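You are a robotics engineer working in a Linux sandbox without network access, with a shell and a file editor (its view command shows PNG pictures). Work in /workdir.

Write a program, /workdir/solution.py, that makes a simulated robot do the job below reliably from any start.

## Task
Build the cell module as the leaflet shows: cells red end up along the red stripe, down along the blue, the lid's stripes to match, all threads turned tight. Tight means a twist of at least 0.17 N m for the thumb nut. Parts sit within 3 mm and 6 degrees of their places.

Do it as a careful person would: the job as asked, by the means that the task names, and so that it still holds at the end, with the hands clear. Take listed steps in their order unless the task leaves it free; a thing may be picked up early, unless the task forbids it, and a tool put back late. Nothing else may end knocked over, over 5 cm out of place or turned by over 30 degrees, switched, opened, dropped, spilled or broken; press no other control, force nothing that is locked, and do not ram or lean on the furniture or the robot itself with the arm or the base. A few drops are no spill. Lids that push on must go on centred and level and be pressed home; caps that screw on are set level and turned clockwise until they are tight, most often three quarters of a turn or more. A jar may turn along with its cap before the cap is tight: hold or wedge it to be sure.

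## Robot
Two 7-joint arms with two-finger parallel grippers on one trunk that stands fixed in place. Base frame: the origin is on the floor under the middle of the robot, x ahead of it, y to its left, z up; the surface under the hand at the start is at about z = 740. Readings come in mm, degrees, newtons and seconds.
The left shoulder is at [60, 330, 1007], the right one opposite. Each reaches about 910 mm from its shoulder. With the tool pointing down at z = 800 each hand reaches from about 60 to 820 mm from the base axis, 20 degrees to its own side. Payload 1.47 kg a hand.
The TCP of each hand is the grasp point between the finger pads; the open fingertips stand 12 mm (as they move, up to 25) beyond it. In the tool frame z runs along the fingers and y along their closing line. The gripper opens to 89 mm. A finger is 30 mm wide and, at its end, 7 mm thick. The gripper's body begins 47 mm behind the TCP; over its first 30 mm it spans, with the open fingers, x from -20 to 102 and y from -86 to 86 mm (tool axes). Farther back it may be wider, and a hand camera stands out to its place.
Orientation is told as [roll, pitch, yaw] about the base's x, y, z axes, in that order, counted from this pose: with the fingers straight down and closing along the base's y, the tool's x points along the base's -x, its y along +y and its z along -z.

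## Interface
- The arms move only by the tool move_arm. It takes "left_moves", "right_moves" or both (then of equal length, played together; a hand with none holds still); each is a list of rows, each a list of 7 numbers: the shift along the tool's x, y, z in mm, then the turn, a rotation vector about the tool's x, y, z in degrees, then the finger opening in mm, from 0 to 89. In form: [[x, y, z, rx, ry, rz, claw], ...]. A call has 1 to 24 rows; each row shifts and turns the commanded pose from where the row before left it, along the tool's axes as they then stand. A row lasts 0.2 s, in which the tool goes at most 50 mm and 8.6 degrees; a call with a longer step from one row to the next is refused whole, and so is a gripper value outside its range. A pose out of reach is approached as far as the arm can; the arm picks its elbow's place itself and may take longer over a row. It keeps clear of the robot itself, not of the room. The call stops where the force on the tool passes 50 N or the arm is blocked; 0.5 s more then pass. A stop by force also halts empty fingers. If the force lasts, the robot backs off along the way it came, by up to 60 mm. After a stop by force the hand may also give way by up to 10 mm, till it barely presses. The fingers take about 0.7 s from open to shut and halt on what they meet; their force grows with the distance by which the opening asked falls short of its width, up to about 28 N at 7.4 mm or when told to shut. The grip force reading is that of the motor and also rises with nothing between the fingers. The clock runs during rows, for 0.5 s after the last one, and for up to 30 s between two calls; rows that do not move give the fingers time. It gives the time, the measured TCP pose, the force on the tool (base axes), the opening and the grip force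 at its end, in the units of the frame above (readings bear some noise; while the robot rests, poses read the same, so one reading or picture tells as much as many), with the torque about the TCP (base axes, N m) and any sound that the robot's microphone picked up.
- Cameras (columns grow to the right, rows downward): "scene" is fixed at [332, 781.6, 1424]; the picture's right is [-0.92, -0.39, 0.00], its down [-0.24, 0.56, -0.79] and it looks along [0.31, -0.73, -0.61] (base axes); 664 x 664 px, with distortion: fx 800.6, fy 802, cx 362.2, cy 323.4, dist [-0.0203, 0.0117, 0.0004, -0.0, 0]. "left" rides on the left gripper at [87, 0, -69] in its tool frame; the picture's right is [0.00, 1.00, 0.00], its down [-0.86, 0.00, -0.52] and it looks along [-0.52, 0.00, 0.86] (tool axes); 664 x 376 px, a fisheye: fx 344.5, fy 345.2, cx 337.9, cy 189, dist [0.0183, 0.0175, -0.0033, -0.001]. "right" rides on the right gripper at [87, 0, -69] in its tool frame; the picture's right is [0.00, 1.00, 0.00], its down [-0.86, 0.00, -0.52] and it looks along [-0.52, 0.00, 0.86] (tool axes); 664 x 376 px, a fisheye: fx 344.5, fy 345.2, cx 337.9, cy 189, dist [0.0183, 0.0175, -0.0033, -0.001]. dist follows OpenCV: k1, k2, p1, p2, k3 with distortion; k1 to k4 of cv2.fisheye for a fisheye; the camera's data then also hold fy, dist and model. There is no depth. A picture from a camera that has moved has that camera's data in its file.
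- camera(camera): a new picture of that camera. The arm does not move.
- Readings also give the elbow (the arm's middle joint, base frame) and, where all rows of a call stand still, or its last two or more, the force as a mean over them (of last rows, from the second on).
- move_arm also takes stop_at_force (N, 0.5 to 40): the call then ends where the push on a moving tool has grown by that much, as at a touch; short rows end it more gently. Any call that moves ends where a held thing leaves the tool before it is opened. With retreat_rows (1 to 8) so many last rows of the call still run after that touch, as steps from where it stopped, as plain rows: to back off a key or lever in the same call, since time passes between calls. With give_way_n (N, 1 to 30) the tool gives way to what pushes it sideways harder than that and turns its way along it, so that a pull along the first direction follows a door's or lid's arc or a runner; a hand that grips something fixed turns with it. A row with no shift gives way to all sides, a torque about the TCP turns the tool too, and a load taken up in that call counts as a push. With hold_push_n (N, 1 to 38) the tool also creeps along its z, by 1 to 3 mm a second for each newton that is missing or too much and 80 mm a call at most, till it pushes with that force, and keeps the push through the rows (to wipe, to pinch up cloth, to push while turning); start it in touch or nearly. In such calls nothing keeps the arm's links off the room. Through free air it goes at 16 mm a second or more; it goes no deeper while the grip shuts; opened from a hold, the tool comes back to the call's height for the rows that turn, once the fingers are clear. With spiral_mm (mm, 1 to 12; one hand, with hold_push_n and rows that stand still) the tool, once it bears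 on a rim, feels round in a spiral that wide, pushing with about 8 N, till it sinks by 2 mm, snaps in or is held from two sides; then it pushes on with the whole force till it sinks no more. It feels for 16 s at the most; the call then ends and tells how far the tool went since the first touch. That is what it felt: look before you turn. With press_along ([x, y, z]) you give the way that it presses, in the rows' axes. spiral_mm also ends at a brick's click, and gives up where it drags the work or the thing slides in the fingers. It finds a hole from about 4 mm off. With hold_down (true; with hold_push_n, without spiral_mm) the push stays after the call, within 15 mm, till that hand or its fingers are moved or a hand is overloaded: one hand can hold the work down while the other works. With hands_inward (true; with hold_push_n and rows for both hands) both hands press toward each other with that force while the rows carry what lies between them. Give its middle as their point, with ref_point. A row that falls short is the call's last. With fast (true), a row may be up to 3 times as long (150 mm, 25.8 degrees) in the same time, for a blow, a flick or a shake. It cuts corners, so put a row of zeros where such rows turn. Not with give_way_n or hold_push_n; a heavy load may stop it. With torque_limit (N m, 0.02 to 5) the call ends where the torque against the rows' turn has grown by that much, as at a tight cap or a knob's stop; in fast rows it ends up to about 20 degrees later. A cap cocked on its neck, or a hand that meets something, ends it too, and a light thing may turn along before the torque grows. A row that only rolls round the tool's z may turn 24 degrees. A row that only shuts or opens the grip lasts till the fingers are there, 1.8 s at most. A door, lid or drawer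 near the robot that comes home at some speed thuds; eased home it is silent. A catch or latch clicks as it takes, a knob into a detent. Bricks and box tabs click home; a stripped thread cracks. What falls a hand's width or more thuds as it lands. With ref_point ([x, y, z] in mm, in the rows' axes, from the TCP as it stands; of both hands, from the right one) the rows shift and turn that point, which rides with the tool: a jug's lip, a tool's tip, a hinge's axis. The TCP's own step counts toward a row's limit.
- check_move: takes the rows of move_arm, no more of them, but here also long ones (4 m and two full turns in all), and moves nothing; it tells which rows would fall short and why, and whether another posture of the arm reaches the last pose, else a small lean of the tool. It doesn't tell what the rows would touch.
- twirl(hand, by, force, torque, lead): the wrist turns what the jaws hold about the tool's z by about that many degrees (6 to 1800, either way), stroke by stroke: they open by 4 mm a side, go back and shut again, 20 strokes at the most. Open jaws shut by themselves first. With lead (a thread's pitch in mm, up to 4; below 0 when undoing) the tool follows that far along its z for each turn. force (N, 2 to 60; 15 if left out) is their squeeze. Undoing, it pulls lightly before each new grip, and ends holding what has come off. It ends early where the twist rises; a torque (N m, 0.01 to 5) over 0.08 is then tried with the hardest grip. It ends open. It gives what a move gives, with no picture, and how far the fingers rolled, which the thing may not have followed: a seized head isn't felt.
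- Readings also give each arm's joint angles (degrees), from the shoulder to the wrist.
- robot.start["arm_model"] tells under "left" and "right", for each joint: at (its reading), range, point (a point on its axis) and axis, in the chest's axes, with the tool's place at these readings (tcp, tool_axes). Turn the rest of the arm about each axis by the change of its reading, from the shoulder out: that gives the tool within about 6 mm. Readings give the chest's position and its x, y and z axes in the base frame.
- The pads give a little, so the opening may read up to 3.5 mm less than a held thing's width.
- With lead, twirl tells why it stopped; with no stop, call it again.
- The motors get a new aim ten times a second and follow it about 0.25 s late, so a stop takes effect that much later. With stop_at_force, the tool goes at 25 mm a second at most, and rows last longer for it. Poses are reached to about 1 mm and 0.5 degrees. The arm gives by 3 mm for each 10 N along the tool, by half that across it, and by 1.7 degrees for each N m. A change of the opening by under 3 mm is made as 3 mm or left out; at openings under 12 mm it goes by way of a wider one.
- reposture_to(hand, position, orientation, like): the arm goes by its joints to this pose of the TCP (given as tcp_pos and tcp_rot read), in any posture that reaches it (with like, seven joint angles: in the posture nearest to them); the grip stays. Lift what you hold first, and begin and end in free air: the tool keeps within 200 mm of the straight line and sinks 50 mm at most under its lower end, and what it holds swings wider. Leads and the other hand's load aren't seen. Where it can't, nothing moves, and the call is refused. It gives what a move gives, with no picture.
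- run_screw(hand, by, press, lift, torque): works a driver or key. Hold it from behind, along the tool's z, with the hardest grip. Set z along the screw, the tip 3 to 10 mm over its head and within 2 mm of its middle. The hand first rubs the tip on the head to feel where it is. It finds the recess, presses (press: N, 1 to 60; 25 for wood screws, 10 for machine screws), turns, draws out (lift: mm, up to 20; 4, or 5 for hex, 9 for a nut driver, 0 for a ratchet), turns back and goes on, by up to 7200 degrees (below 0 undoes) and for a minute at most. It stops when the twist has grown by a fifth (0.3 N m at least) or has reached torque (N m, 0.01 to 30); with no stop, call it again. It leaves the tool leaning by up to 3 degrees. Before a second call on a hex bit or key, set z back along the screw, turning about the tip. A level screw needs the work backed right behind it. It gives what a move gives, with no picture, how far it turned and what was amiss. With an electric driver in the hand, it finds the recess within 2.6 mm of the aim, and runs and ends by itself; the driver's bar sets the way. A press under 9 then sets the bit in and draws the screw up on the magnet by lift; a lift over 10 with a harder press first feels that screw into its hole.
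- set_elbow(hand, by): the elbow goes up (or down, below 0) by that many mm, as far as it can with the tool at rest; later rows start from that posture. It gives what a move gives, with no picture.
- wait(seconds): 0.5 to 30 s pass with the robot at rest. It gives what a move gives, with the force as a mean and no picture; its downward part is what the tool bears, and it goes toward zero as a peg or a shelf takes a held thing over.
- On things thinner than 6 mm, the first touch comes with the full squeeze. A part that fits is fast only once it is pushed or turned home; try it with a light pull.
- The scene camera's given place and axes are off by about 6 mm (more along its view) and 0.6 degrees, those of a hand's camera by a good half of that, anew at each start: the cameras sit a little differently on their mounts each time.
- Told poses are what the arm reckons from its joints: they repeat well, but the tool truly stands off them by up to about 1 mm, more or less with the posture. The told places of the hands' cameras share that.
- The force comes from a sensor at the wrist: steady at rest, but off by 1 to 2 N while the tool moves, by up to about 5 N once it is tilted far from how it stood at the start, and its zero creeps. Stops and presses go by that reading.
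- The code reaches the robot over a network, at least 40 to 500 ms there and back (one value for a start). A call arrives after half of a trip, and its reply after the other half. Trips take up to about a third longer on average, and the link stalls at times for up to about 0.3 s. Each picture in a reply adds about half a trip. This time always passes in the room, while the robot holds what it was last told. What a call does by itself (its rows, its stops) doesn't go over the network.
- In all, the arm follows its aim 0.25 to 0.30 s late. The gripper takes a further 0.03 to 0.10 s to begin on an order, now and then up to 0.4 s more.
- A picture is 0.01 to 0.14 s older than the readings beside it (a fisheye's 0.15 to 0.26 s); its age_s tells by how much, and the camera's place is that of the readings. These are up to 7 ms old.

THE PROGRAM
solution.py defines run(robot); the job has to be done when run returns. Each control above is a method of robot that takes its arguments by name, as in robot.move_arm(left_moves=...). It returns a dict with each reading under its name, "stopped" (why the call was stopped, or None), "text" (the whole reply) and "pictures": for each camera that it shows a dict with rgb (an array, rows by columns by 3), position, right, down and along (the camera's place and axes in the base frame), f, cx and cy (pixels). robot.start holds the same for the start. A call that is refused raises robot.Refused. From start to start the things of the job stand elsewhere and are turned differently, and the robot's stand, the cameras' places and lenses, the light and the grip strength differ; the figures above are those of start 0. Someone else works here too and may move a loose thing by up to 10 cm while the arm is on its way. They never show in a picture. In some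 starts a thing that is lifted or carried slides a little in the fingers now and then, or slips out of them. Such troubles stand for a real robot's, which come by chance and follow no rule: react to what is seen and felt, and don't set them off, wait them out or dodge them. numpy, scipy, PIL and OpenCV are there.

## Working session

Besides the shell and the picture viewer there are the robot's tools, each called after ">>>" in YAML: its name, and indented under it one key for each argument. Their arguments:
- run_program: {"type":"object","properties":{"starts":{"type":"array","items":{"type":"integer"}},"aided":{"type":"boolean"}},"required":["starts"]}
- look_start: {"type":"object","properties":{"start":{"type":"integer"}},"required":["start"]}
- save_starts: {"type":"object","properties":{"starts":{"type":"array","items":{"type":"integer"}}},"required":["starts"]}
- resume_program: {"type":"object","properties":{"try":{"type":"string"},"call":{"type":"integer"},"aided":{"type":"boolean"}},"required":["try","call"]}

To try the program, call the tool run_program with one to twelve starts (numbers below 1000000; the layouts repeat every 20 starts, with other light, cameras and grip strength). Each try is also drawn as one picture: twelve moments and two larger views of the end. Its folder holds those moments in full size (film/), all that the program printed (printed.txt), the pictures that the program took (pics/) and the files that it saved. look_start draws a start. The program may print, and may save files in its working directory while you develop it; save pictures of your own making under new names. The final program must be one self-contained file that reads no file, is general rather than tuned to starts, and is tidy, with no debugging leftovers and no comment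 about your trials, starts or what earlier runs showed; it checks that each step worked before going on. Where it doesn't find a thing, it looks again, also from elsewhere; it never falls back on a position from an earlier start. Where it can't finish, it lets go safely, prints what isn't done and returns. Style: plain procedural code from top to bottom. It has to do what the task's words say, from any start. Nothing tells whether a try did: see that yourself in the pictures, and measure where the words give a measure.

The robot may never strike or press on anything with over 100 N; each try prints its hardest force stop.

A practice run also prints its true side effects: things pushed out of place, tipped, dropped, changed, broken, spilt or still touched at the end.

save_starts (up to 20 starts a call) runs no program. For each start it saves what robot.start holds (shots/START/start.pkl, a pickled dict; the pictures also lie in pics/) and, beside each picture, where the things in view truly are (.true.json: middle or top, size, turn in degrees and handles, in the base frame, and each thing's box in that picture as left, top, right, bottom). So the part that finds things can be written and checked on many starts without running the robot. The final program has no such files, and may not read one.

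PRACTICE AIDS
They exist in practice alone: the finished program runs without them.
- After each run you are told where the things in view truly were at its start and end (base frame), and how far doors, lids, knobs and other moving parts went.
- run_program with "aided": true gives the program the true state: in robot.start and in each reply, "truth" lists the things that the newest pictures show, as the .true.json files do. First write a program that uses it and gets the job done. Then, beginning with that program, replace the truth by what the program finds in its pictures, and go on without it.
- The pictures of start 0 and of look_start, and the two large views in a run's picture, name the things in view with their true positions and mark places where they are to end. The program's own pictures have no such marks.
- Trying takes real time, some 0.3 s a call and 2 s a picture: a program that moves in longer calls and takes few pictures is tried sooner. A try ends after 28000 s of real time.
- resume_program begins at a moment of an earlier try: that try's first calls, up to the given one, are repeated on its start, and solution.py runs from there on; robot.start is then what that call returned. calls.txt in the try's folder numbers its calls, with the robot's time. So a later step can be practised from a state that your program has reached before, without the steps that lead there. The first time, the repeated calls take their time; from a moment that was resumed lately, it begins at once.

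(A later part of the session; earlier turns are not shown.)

View /workdir/v/leaf.png

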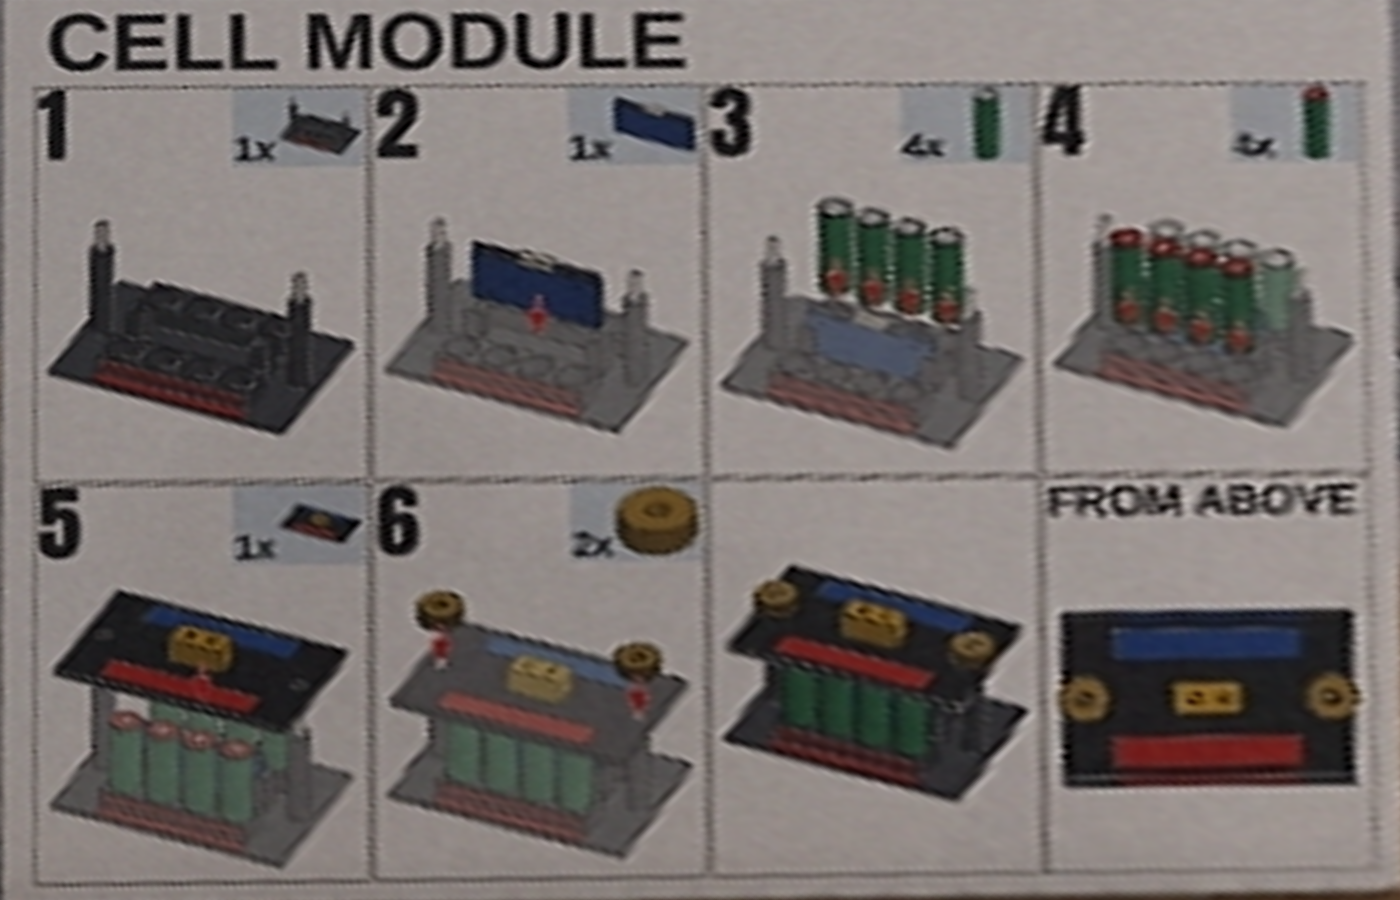

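View /workdir/v/frame.png

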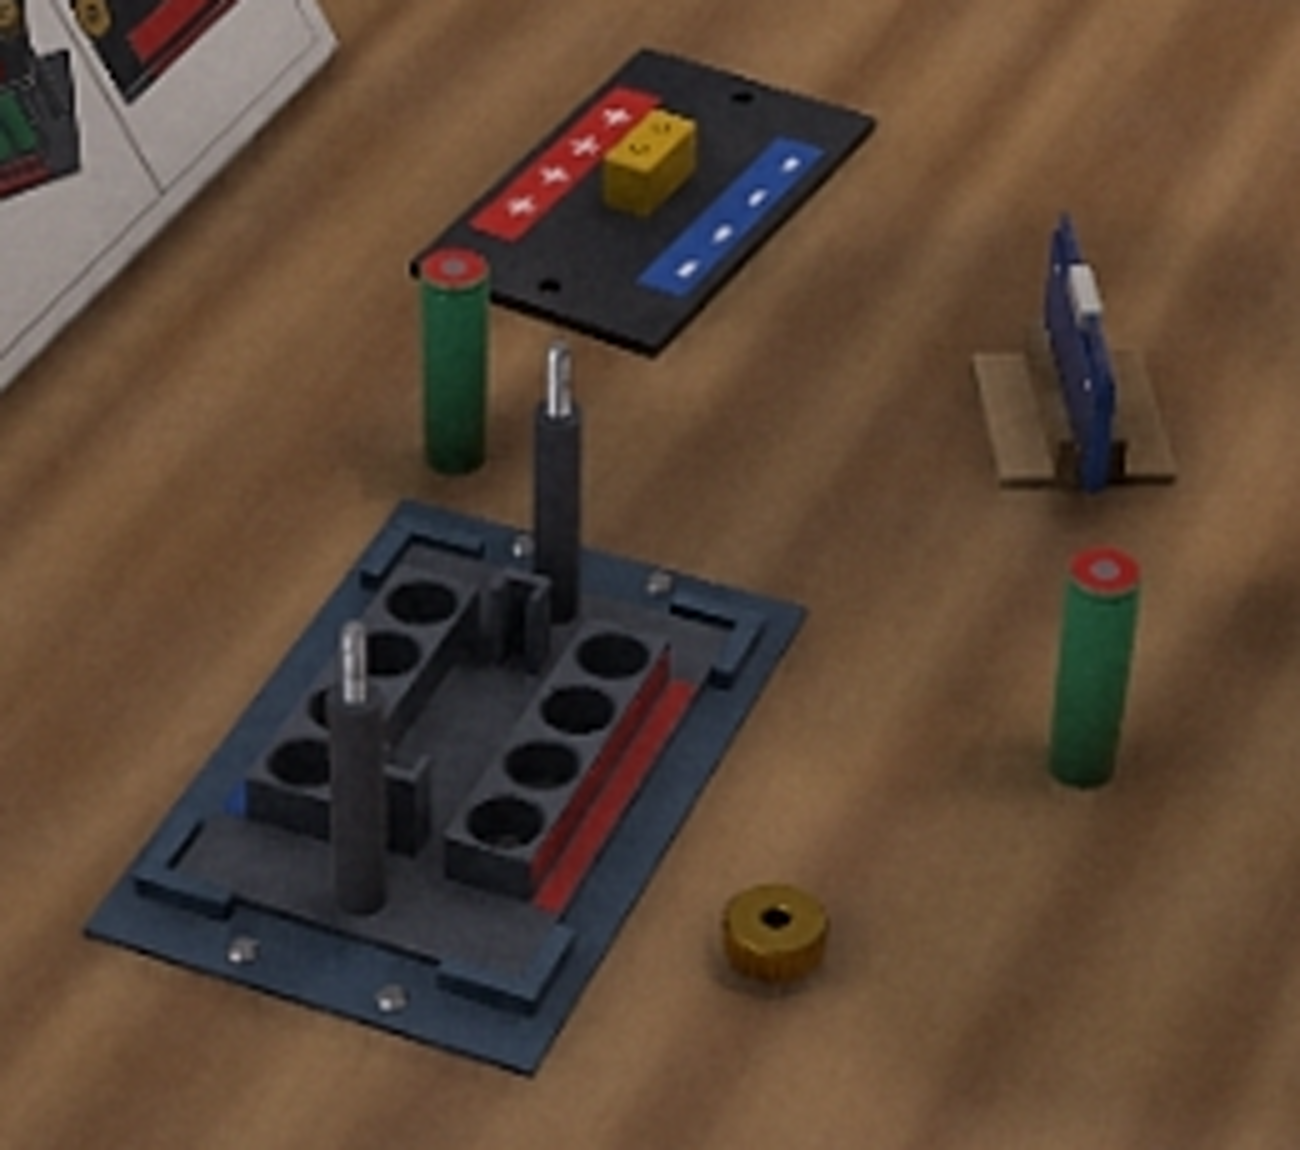

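```bash
cd /workdir && cat > solution.py <<'EOF'
import numpy as np, pickle, time
from scipy.spatial.transform import Rotation as Rot
R0=np.diag([-1.,1,-1])
S={}
def ori(r,p,y): return Rot.from_euler('xyz',[r,p,y],degrees=True).as_matrix()@R0
def pose(h):
    r=S['r']; return np.array(r[h+'_tcp_pos'],float), ori(*r[h+'_tcp_rot'])
def rows_to(p0,Ra,p1,Rb,claw):
    rv=Rot.from_matrix(Ra.T@Rb).as_rotvec(degrees=True)
    n=max(1,int(np.ceil(max(np.linalg.norm(p1-p0)/45,np.linalg.norm(rv)/8))))
    rows=[]
    for i in range(n):
        R=Ra@Rot.from_rotvec(rv*i/n,degrees=True).as_matrix()
        rows.append([*map(float,R.T@(p1-p0)/n),*map(float,rv/n),claw])
    return rows
def go(robot,h,p,R,claw=89):
    rows=rows_to(*pose(h),np.array(p,float),R,claw)
    for i in range(0,len(rows),24):
        t=time.time()
        r=robot.move_arm(**{h+'_moves':rows[i:i+24]})
        S['r']=r
        print('move',h,np.round(p,1),'->',r[h+'_tcp_pos'],r[h+'_tcp_rot'],r[h+'_joint angles'],r['stopped'],list(r['pictures']),r['time'],round(time.time()-t,2))
    return r
def snap(robot,h,name):
    t=time.time()
    r=robot.camera(camera=h)
    print(name,list(r.keys()),round(time.time()-t,2))
    pickle.dump({'pic':dict(r['pictures'][h]),'pose':pose(h),'truth':r.get('truth')},open(name+'.pkl','wb'))
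    return r
def run(robot):
    S['r']=robot.start
    print([a for a in dir(robot) if not a.startswith('_')])
    print(robot.start['truth'])
    r=go(robot,'left',[400,450,1050],ori(0,0,0))
    print(r['text'])
    go(robot,'right',[650,80,950],ori(0,0,0))
    r=snap(robot,'right','f0')
    print(r['text'])
    go(robot,'right',[660,80,870],ori(0,0,0)); snap(robot,'right','f1')
    go(robot,'right',[700,80,860],ori(0,30,0)); snap(robot,'right','f2')
    go(robot,'right',[650,80,870],ori(0,0,60)); snap(robot,'right','f3')
    go(robot,'right',[650,80,870],ori(0,0,90)); snap(robot,'right','f4')
    go(robot,'right',[700,80,950],ori(0,-30,0)); snap(robot,'right','l0')
    go(robot,'right',[770,100,930],ori(0,-35,0)); snap(robot,'right','l1')
    go(robot,'right',[770,0,930],ori(0,-35,0)); snap(robot,'right','l2')
    go(robot,'right',[551,-124,900],ori(0,0,26)); 
    go(robot,'right',[551,-124,820],ori(0,0,26)); snap(robot,'right','b0')
    go(robot,'right',[551,-124,820],ori(0,0,-64)); snap(robot,'right','b1')
    go(robot,'right',[551,-124,820],ori(0,0,26)); 
    go(robot,'right',[551,-124,820],ori(0,0,116)); snap(robot,'right','b2')
    go(robot,'right',[551,-124,900],ori(0,0,0)); 
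    go(robot,'right',[704,-182,850],ori(0,0,0)); snap(robot,'right','d0')
    go(robot,'right',[730,-182,800],ori(0,0,0)); snap(robot,'right','d1')
    go(robot,'right',[604,-182,900],ori(0,0,0));
    go(robot,'right',[404,-164,900],ori(0,0,0));
    go(robot,'right',[404,-164,780],ori(0,0,0)); snap(robot,'right','n0')
    go(robot,'right',[404,-164,780],ori(0,0,0),30); snap(robot,'right','n1')
    go(robot,'right',[404,-164,900],ori(0,0,0),0); snap(robot,'right','n2')
    snap(robot,'scene','s') if False else None
EOF
```

```text
(no output)
```

>>> run_program:
  starts: [0]
  aided: true

```text
start 0: the program ran to its end; ended at 44 s after 38 calls; force stops 0; side effects: none; picture: runs/002_start0/film.png
truly, at the start (base frame, mm): battery cell middle [707.0, 429.0, 772.0], turned 73.0 degrees; battery cell middle [498.0, 330.0, 778.0], turned -72.0 degrees; battery cell middle [510.0, 292.0, 778.0], turned -72.0 degrees; battery cell middle [504.0, 16.0, 772.0], turned 2.0 degrees; battery cell middle [535.0, 384.0, 778.0], turned -72.0 degrees; battery cell middle [838.0, 261.0, 772.0], turned 108.0 degrees; battery cell middle [559.0, 308.0, 778.0], turned -72.0 degrees; battery cell middle [706.0, -40.0, 772.0], turned -164.0 degrees; protection board middle [551.0, -124.0, 766.0], turned -64.0 degrees; contact lid middle [704.0, -182.0, 752.0], turned 83.0 degrees; thumb nut middle [404.0, -164.0, 746.0], turned -31.0 degrees; thumb nut middle [553.0, 112.0, 746.0], turned -117.0 degrees; board rest middle [551.0, -124.0, 748.0], turned -64.0 degrees; cell block middle [529.0, 319.0, 751.0], turned -72.0 degrees; cell frame middle [650.0, 80.0, 788.0], turned -90.0 degrees
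truly, at the end (base frame, mm): battery cell middle [707.0, 429.0, 772.0], turned 73.0 degrees; battery cell middle [498.0, 330.0, 778.0], turned -72.0 degrees; battery cell middle [510.0, 292.0, 778.0], turned -72.0 degrees; battery cell middle [504.0, 16.0, 772.0], turned 2.0 degrees; battery cell middle [535.0, 384.0, 778.0], turned -72.0 degrees; battery cell middle [838.0, 261.0, 772.0], turned 108.0 degrees; battery cell middle [559.0, 308.0, 778.0], turned -72.0 degrees; battery cell middle [706.0, -40.0, 772.0], turned -164.0 degrees; protection board middle [551.0, -124.0, 766.0], turned -64.0 degrees; contact lid middle [704.0, -182.0, 752.0], turned 83.0 degrees; thumb nut middle [404.0, -164.0, 746.0], turned -31.0 degrees; thumb nut middle [553.0, 112.0, 746.0], turned -117.0 degrees; board rest middle [551.0, -124.0, 748.0], turned -64.0 degrees; cell block middle [529.0, 319.0, 751.0], turned -72.0 degrees; cell frame middle [650.0, 80.0, 788.0], turned -90.0 degrees
.44
l1 ['stopped', 'text', 'taken', 'truth', 'pictures'] 0.49
move right [770   0 930] -> [768.2, 2.1, 930.6] [0.3, -34.9, 0.0] [-6.2, 71.6, 79.4, 64.0, -98.9, 70.1, -118.5] None [] 18.4 0.28
l2 ['stopped', 'text', 'taken', 'truth', 'pictures'] 0.71
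move right [ 551 -124  900] -> [551.6, -124.9, 900.6] [-0.1, 0.2, 26.0] [-40.2, 70.5, 96.5, 102.7, -69.6, 92.0, -142.1] None [] 21.3 0.47
move right [ 551 -124  820] -> [551.0, -124.3, 819.8] [-0.1, 0.2, 26.0] [-40.3, 75.8, 89.1, 106.7, -76.6, 85.4, -140.3] None [] 22.5 0.24
b0 ['stopped', 'text', 'taken', 'truth', 'pictures'] 0.6
move right [ 551 -124  820] -> [551.3, -124.6, 819.5] [0.2, 0.0, -64.1] [-40.4, 69.7, 85.1, 107.4, -72.0, 79.5, -51.4] None [] 25.8 0.54
b1 ['stopped', 'text', 'taken', 'truth', 'pictures'] 0.7
move right [ 551 -124  820] -> [550.9, -124.1, 819.6] [-0.1, 0.0, 26.0] [-40.5, 75.6, 89.0, 106.9, -76.5, 84.9, -140.3] None [] 29.0 0.54
move right [ 551 -124  820] -> [551.1, -124.4, 819.6] [0.0, -0.1, 62.5] [-39.9, 87.8, 97.0, 106.7, -85.8, 95.9, -175.4] None [] 30.8 0.37
b2 ['stopped', 'text', 'taken', 'truth', 'pictures'] 0.69
move right [ 551 -124  900] -> [551.3, -124.2, 900.0] [0.0, 0.0, -0.1] [-38.7, 79.4, 102.4, 102.4, -76.8, 99.6, -113.9] None [] 33.3 0.41
move right [ 704 -182  850] -> [703.7, -182.0, 849.2] [0.1, 0.2, 0.0] [-24.8, 82.5, 94.2, 66.5, -84.6, 96.9, -137.7] None [] 34.7 0.28
d0 ['stopped', 'text', 'taken', 'truth', 'pictures'] 0.54
move right [ 730 -182  800] -> [730.6, -182.2, 801.0] [0.0, 0.1, -0.1] [-19.3, 85.6, 89.9, 57.0, -86.2, 92.3, -142.1] None [] 36.0 0.24
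d1 ['stopped', 'text', 'taken', 'truth', 'pictures'] 0.68
move right [ 604 -182  900] -> [603.1, -181.9, 897.9] [-0.1, -0.5, -0.2] [-41.3, 79.7, 101.2, 95.4, -78.9, 99.8, -123.7] None [] 37.6 0.29
move right [ 404 -164  900] -> [403.9, -165.0, 901.7] [0.2, -0.1, 0.4] [-58.9, 82.9, 111.5, 134.3, -69.7, 99.8, -101.9] None [] 39.2 0.32
move right [ 404 -164  780] -> [403.6, -164.0, 779.5] [-0.2, 0.5, -0.2] [-60.5, 88.5, 93.0, 139.4, -86.3, 91.1, -100.9] None [] 40.5 0.25
n0 ['stopped', 'text', 'taken', 'truth', 'pictures'] 0.52
move right [ 404 -164  780] -> [404.1, -163.7, 779.7] [0.0, 0.0, -0.1] [-60.8, 88.5, 93.0, 139.8, -86.8, 90.7, -100.8] None [] 42.0 0.25
n1 ['stopped', 'text', 'taken', 'truth', 'pictures'] 0.64
move right [ 404 -164  900] -> [403.1, -164.7, 900.5] [0.3, -0.4, 0.3] [-59.1, 83.1, 111.4, 134.7, -70.1, 99.6, -101.7] None [] 43.5 0.28
n2 ['stopped', 'text', 'taken', 'truth', 'pictures'] 0.49
```

```bash
cd /workdir && ls -R runs/002_start0 | head -80; cut -c1-600 runs/002_start0/printed.txt | head -70; head -c 1500 runs/002_start0/calls.txt
```

```text
runs/002_start0:
b0.pkl
b1.pkl
b2.pkl
calls.txt
d0.pkl
d1.pkl
f0.pkl
f1.pkl
f2.pkl
f3.pkl
f4.pkl
film
film.png
l0.pkl
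l1.pkl
l2.pkl
n0.pkl
n1.pkl
n2.pkl
pics
printed.txt
solution.py

runs/002_start0/film:
00_0s.png
01_7s.png
02_7s.png
03_12s.png
04_18s.png
05_26s.png
06_26s.png
07_31s.png
08_36s.png
09_42s.png
10_42s.png
11_44s.png

runs/002_start0/pics:
000_left.json
000_left.png
000_right.json
000_right.png
000_scene.json
000_scene.png
003_right.json
003_right.png
006_right.json
006_right.png
008_right.json
008_right.png
010_right.json
010_right.png
013_right.json
013_right.png
015_right.json
015_right.png
017_right.json
017_right.png
020_right.json
020_right.png
023_right.json
023_right.png
026_right.json
026_right.png
030_right.json
030_right.png
033_right.json
033_right.png
036_right.json
036_right.png
040_right.json
040_right.png
043_right.json
043_right.png
045_right.json
045_right.png
['Refused', 'start']
[{'name': 'battery cell', 'centre': [707.0, 429.0, 772.0], 'size': [18.0, 18.0, 65.0], 'yaw': 73.0, 'tilt': 0, 'foot_top_z': [740.0, 805.0]}, {'name': 'battery cell', 'centre': [498.0, 330.0, 778.0], 'size': [18.0, 18.0, 65.0], 'yaw': -72.0, 'tilt': 180, 'foot_top_z': [746.0, 811.0]}, {'name': 'battery cell', 'centre': [510.0, 292.0, 778.0], 'size': [18.0, 18.0, 65.0], 'yaw': -72.0, 'tilt': 180, 'foot_top_z': [746.0, 811.0]}, {'name': 'battery cell', 'centre': [504.0, 16.0, 772.0], 'size': [18.0, 18.0, 65.0], 'yaw': 2.0, 'tilt': 0, 'foot_top_z': [740.0, 805.0]}, {'name': 'battery cell', 'centr
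move left [ 400  450 1050] -> [400.8, 449.2, 1050.0] [0.0, 0.0, -0.2] [69.3, -61.0, -53.1, 121.4, -45.5, 101.2, -155.0] None [] 2.4 0.44
time: 2.4
left_tcp_pos: [400.8, 449.2, 1050.0]
left_tcp_rot: [0.0, 0.0, -0.2]
left_ft_force: [0.0, -0.1, -0.1]
left_wrist_torque: [0.01, -0.01, -0.01]
left_gripper_width: 88.9
left_finger_force: 0.0
left_joint angles: [69.3, -61.0, -53.1, 121.4, -45.5, 101.2, -155.0]
left_elbow: [14.2, 569.9, 1177.1]
right_tcp_pos: [453.2, -93.8, 999.4]
right_tcp_rot: [0.0, 0.0, 0.0]
right_ft_force: [-0.1, 0.0, -0.1]
right_wrist_torque: [-0.01, -0.01, 0.0]
right_gripper_width: 88.9
right_finger_force: 0.0
right_joint angles: [25.2, -3.2, 5.6, 115.1, 0.3, 68.1, -149.3]
right_elbow: [90.2, -310.1, 1302.0]
left joints allow a turn about the tool's z of: [50.0, -360.0]
chest position: [0.0, -0.2, 1007.0]
chest axes: [[1.0, 0.0, 0.0], [0.0, 1.0, 0.0], [0.0, 0.0, 1.0]]
move right [650  80 950] -> [632.2, 65.1, 953.5] [0.0, 0.0, 0.1] [33.4, 62.4, 6.0, 23.3, -5.3, 94.5, -144.3] None [] 4.7 0.47
f0 ['stopped', 'text', 'taken', 'truth', 'pictures'] 0.63
taken
move right [660  80 870] -> [638.1, 67.8, 933.8] [0.1, -0.1, 0.1] [33.4, 63.2, 4.8, 25.0, -4.3, 91.7, -144.6] None [] 6.6 0.32
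f1 ['stopped', 'text', 'taken', 'truth', 'pictures'] 0.68
move right [700  80 860] -> [638.0, 67.7, 933.9] [0.1, -0.1, 0.0] [33.5, 63.6, 4.8, 24.3, -4.3, 92.0, -144.6] None [] 7.7 0.21
f2 ['stopped', 'text', 'taken', 'truth', 'pictures'] 0.48
move right [650  80 870] -> [645.2, 74.9, 888.6] [-0.1, -0.3, 41.1] [22.9, 73.0, 62.5, 25.7, -58.4, 93.9, -175.5] None [] 10.9 0.61
f3 ['stopped', 'text', 'taken', 'truth', 'pictures'] 0.61
move right [650  80 870] -> [644.3, 74.5, 887.0] [-0.2, -0.6, 44.5] [18.3, 80.1, 96.5, 30.9, -90.7, 101.3, -174.8] None [] 12.2 0.25
f4 ['stopped', 'text', 'taken', 'truth', 'pictures'] 0.65
move right [700  80 950] -> [699.6, 80.6, 949.1] [0.2, -29.7, 0.3] [2.7, 75.7, 92.0, 61.6, -105.0, 85.4, -115.8] None [] 14.5 0.38
l0 ['stopped', 'text', 'taken', 'truth', 'pictures'] 0.49
move right [770 100 930] -> [765.2, 97.8, 931.4] [-0.3, -35.1, 0.0] [24.5, 80.8, 88.6, 23.9, -111.7, 74.8, -129.6] None [] 16.9 0.44
l1 ['stopped', 'text', 'taken', 'truth', 'pictures'] 0.49
move right [770   0 930] -> [768.2, 2.1, 930.6] [0.3, -34.9, 0.0] [-6.2, 71.6, 79.4, 64.0, -98.9, 70.1, -118.5] None [] 18.4 0.28
l2 ['stopped', 'text', 'taken', 'truth', 'pictures'] 0.71
move right [ 551 -124  900] -> [551.6, -124.9, 900.6] [-0.1, 0.2, 26.0] [-40.2, 70.5, 96.5, 102.7, -69.6, 92.0, -142.1] None [] 21.3 0.47
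move right [ 551 -124  820] -> [551.0, -124.3, 819.8] [-0.1, 0.2, 26.0] [-40.3, 75.8, 89.1, 106.7, -76.6, 85.4, -140.3] None [] 22.5 0.24
b0 ['stopped', 'text', 'taken', 'truth', 'pictures'] 0.6
move right [ 551 -124  820] -> [551.3, -124.6, 819.5] [0.2, 0.0, -64.1] [-40.4, 69.7, 85.1, 107.4, -72.0, 79.5, -51.4] None [] 25.8 0.54
b1 ['stopped', 'text', 'taken', 'truth', 'pictures'] 0.7
move right [ 551 -124  820] -> [550.9, -124.1, 819.6] [-0.1, 0.0, 26.0] [-40.5, 75.6, 89.0, 106.9, -76.5, 84.9, -140.3] None [] 29.0 0.54
move right [ 551 -124  820] -> [551.1, -124.4, 819.6] [0.0, -0.1, 62.5] [-39.9, 87.8, 97.0, 106.7, -85.8, 95.9, -175.4] None [] 30.8 0.37
b2 ['stopped', 'text', 'taken', 'truth', 'pictures'] 0.69
move right [ 551 -124  900] -> [551.3, -124.2, 900.0] [0.0, 0.0, -0.1] [-38.7, 79.4, 102.4, 102.4, -76.8, 99.6, -113.9] None [] 33.3 0.41
move right [ 704 -182  850] -> [703.7, -182.0, 849.2] [0.1, 0.2, 0.0] [-24.8, 82.5, 94.2, 66.5, -84.6, 96.9, -137.7] None [] 34.7 0.28
d0 ['stopped', 'text', 'taken', 'truth', 'pictures'] 0.54
move right [ 730 -182  800] -> [730.6, -182.2, 801.0] [0.0, 0.1, -0.1] [-19.3, 85.6, 89.9, 57.0, -86.2, 92.3, -142.1] None [] 36.0 0.24
d1 ['stopped', 'text', 'taken', 'truth', 'pictures'] 0.68
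move right [ 604 -182  900] -> [603.1, -181.9, 897.9] [-0.1, -0.5, -0.2] [-41.3, 79.7, 101.2, 95.4, -78.9, 99.8, -123.7] None [] 37.6 0.29
move right [ 404 -164  900] -> [403.9, -165.0, 901.7] [0.2, -0.1, 0.4] [-58.9, 82.9, 111.5, 134.3, -69.7, 99.8, -101.9] None [] 39.2 0.32
move right [ 404 -164  780] -> [403.6, -164.0, 779.5] [-0.2, 0.5, -0.2] [-60.5, 88.5, 93.0, 139.4, -86.3, 91.1, -100.9] None [] 40.5 0.25
n0 ['stopped', 'text', 'taken', 'truth', 'pictures'] 0.52
move right [ 404 -164  780] -> [404.1, -163.7, 779.7] [0.0, 0.0, -0.1] [-60.8, 88.5, 93.0, 139.8, -86.8, 90.7, -100.8] None [] 42.0 0.25
n1 ['stopped', 'text', 'taken', 'truth', 'pictures'] 0.64
move right [ 404 -164  900] -> [403.1, -164.7, 900.5] [0.3, -0.4, 0.3] [-59.1, 83.1, 111.4, 134.7, -70.1, 99.6, -101.7] None [] 43.5 0.28
n2 ['stopped', 'text', 'taken', 'truth', 'pictures'] 0.49
1 2.4 s move_arm
2 4.7 s move_arm
3 4.8 s camera
4 6.6 s move_arm
5 6.7 s camera
6 7.7 s move_arm
7 7.8 s camera
8 10.9 s move_arm
9 11.1 s camera
10 12.2 s move_arm
11 12.4 s camera
12 14.5 s move_arm
13 14.6 s camera
14 16.9 s move_arm
15 17.0 s camera
16 18.4 s move_arm
17 18.6 s camera
18 21.3 s move_arm
19 22.5 s move_arm
20 22.6 s camera
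21 25.8 s move_arm
22 25.9 s camera
23 29.0 s move_arm
24 30.8 s move_arm
25 30.9 s camera
26 33.3 s move_arm
27 34.7 s move_arm
28 34.8 s camera
29 36.0 s move_arm
30 36.1 s camera
31 37.6 s move_arm
32 39.2 s move_arm
33 40.5 s move_arm
34 40.6 s camera
35 42.0 s move_arm
36 42.2 s camera
37 43.5 s move_arm
38 43.6 s camera
```

```bash
cd /workdir && cat > mont.py <<'EOF'
import sys,cv2,numpy as np,pickle
out=sys.argv[1]; sc=float(sys.argv[2]); nc=int(sys.argv[3])
ims=[]
for f in sys.argv[4:]:
    if f.endswith('.pkl'):
        d=pickle.load(open(f,'rb')); im=(d['pic'] if 'pic' in d else d)['rgb'][:,:,::-1].copy()
    else: im=cv2.imread(f)
    im=cv2.resize(im,None,fx=sc,fy=sc,interpolation=cv2.INTER_CUBIC)
    cv2.putText(im,f.split('/')[-1],(5,15),0,0.5,(0,255,255),1)
    ims.append(im)
h=max(i.shape[0] for i in ims); w=max(i.shape[1] for i in ims)
ims=[np.pad(i,((0,h-i.shape[0]),(0,w-i.shape[1]),(0,0))) for i in ims]
while len(ims)%nc: ims.append(np.zeros_like(ims[0]))
cv2.imwrite(out,np.vstack([np.hstack(ims[i:i+nc]) for i in range(0,len(ims),nc)]))
EOF
cd runs/002_start0; python3 ../../mont.py ../../v/a.png 2 1 l1.pkl l2.pkl;  python3 ../../mont.py ../../v/b.png 1.2 2 f1.pkl f4.pkl b0.pkl b1.pkl b2.pkl d1.pkl n0.pkl n1.pkl
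```

```text
(no output)
```

View /workdir/v/a.png

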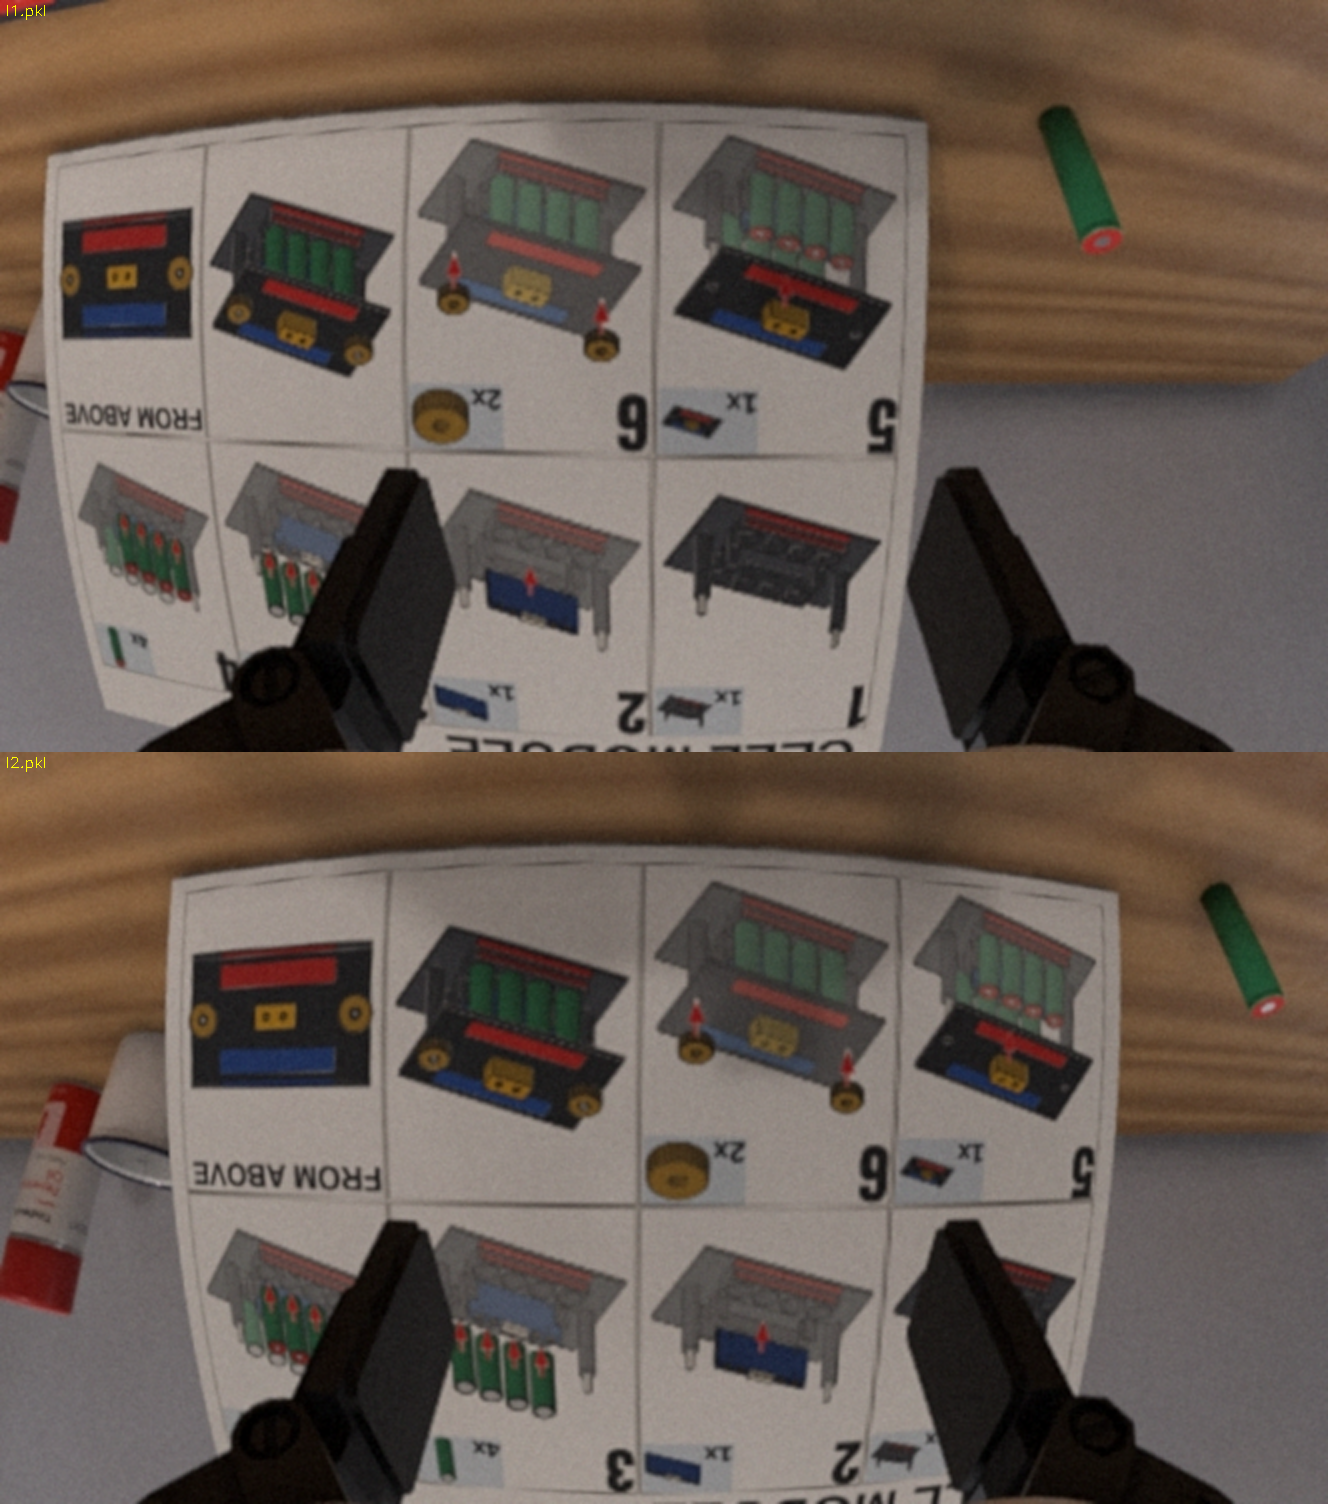

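View /workdir/v/b.png

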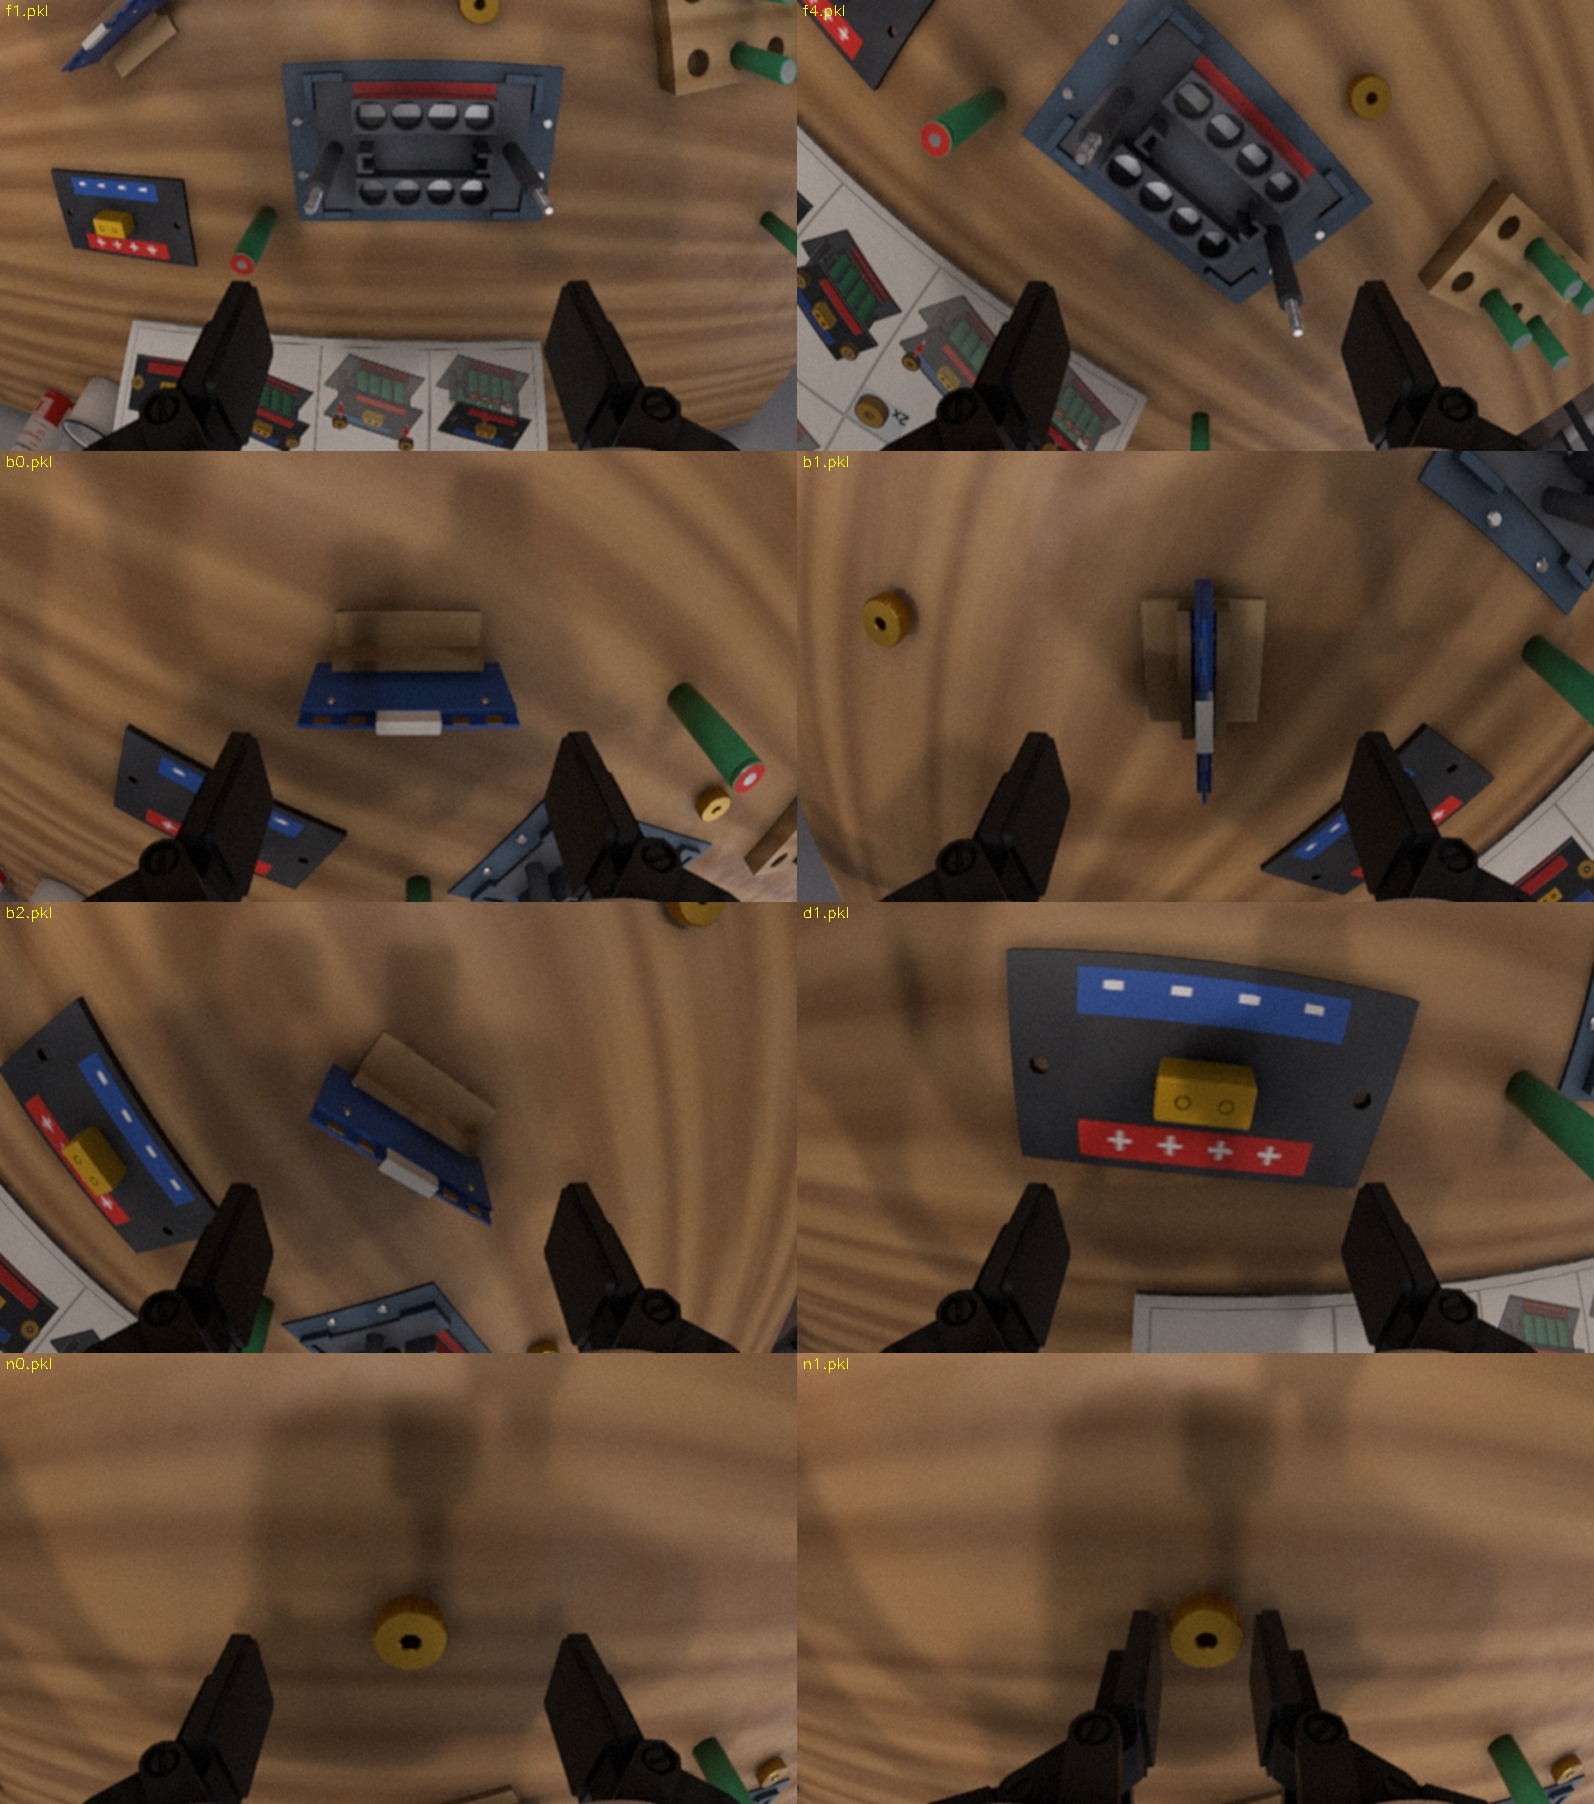

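```bash
cd /workdir && cat > exlib.py <<'EOF'
import numpy as np, pickle, time
from scipy.spatial.transform import Rotation as Rot
R0=np.diag([-1.,1,-1])
S={}
def ori(r,p,y): return Rot.from_euler('xyz',[r,p,y],degrees=True).as_matrix()@R0
def pose(h):
    r=S['r']; return np.array(r[h+'_tcp_pos'],float), ori(*r[h+'_tcp_rot'])
def rows_to(p0,Ra,p1,Rb,claw):
    rv=Rot.from_matrix(Ra.T@Rb).as_rotvec(degrees=True)
    n=max(1,int(np.ceil(max(np.linalg.norm(p1-p0)/45,np.linalg.norm(rv)/8))))
    rows=[]
    for i in range(n):
        R=Ra@Rot.from_rotvec(rv*i/n,degrees=True).as_matrix()
        rows.append([*map(float,R.T@(p1-p0)/n),*map(float,rv/n),claw])
    return rows
def show(tag,h,r):
    print(tag,h,'->',r[h+'_tcp_pos'],r[h+'_tcp_rot'],'F',r[h+'_ft_force'],'T',r[h+'_wrist_torque'],'w',r[h+'_gripper_width'],r[h+'_finger_force'],r[h+'_joint angles'],r['stopped'],r['time'])
def go(robot,h,p,R,claw=89,settle=3,**kw):
    rows=rows_to(*pose(h),np.array(p,float),R,claw)+[[0,0,0,0,0,0,claw]]*settle
    for i in range(0,len(rows),24):
        r=robot.move_arm(**{h+'_moves':rows[i:i+24]},**kw)
        S['r']=r
    show('move %s'%np.round(p,1),h,r)
    return r
def snap(robot,h,name):
    r=robot.camera(camera=h)
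    pickle.dump({'pic':dict(r['pictures'][h]),'hand':h,'poses':{k:pose(k) for k in('left','right')},'r':{k:v for k,v in S['r'].items() if k not in('pictures',)},'truth':r.get('truth')},open(name+'.pkl','wb'))
    return r
EOF
cat exlib.py > solution.py; cat >> solution.py <<'EOF'
def run(robot):
    S['r']=robot.start
    go(robot,'left',[400,450,1050],ori(0,0,0))
    F=np.array([550,30,0.])
    k=0
    for yaw,pitch,z,back in [(0,0,900,0),(0,0,868,10),(0,20,870,-10),(0,-20,880,0),(-45,0,870,0),(-90,0,868,0),(-90,20,870,0),(-135,0,870,0),(-180,0,870,0),(-180,20,870,0),(-225,0,870,0),(-135,0,900,0),(-45,0,900,0)]:
        d=np.array([np.cos(np.radians(yaw)),np.sin(np.radians(yaw)),0])
        go(robot,'right',F+[0,0,z]+d*(back+20+pitch*1.5),ori(0,pitch,yaw)); snap(robot,'right','fr%02d'%k); k+=1
    go(robot,'right',[450,-250,950],ori(0,0,0))
    for d in [[0.3,0,0],[0.3,0,0],[0.3,0,0],[0,0.5,0],[0,-0.5,0],[0,0,0.5],[0,0,0],[0,0,0],[-1,0,0],[0,0,0]]:
        r=robot.move_arm(right_moves=[d+[0,0,0,89]]+[[0,0,0,0,0,0,89]]*3); S['r']=r; show(str(d),'right',r)
    for w in [89,70,50,30,24,18,10,0]:
        go(robot,'right',[400,-200,790],ori(0,0,0),w,settle=5)
        snap(robot,'right','w%02d'%w)
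        r=go(robot,'right',[400,-200,745],ori(0,0,0),w,stop_at_force=2,settle=0)
        if w==89: print(r['text'])
        r=robot.wait(seconds=0.5); S['r']=r; show('wait','right',r)
    go(robot,'right',[400,-200,950],ori(0,0,0))
    go(robot,'right',[400,-300,950],ori(0,0,0))
    k=0
    for yaw,pitch,z,back in [(0,0,900,0),(0,0,868,10),(0,20,870,-10),(0,-20,880,0),(45,0,870,0),(90,0,868,0),(90,20,870,0),(135,0,870,0),(180,0,870,0),(90,0,900,0)]:
        d=np.array([np.cos(np.radians(yaw)),np.sin(np.radians(yaw)),0])
        go(robot,'left',F+[0,0,z]+d*(back+20+pitch*1.5),ori(0,pitch,yaw)); snap(robot,'left','fl%02d'%k); k+=1
    go(robot,'left',[450,250,950],ori(0,0,90))
    go(robot,'right',[450,-120,950],ori(0,0,0),89)
    go(robot,'left',[450,250,950],ori(0,0,0))
    go(robot,'left',[450,250,950],ori(0,0,-45))
    go(robot,'left',[450,150,980],ori(0,-55,-90),89)
    for i,(yaw,w) in enumerate([(0,89),(-90,89),(-90,40),(-90,18)]):
        go(robot,'right',[450,-120,950],ori(0,0,yaw),w,settle=5); snap(robot,'left','g%d'%i); snap(robot,'scene','gs%d'%i)
EOF
```

```text
(no output)
```

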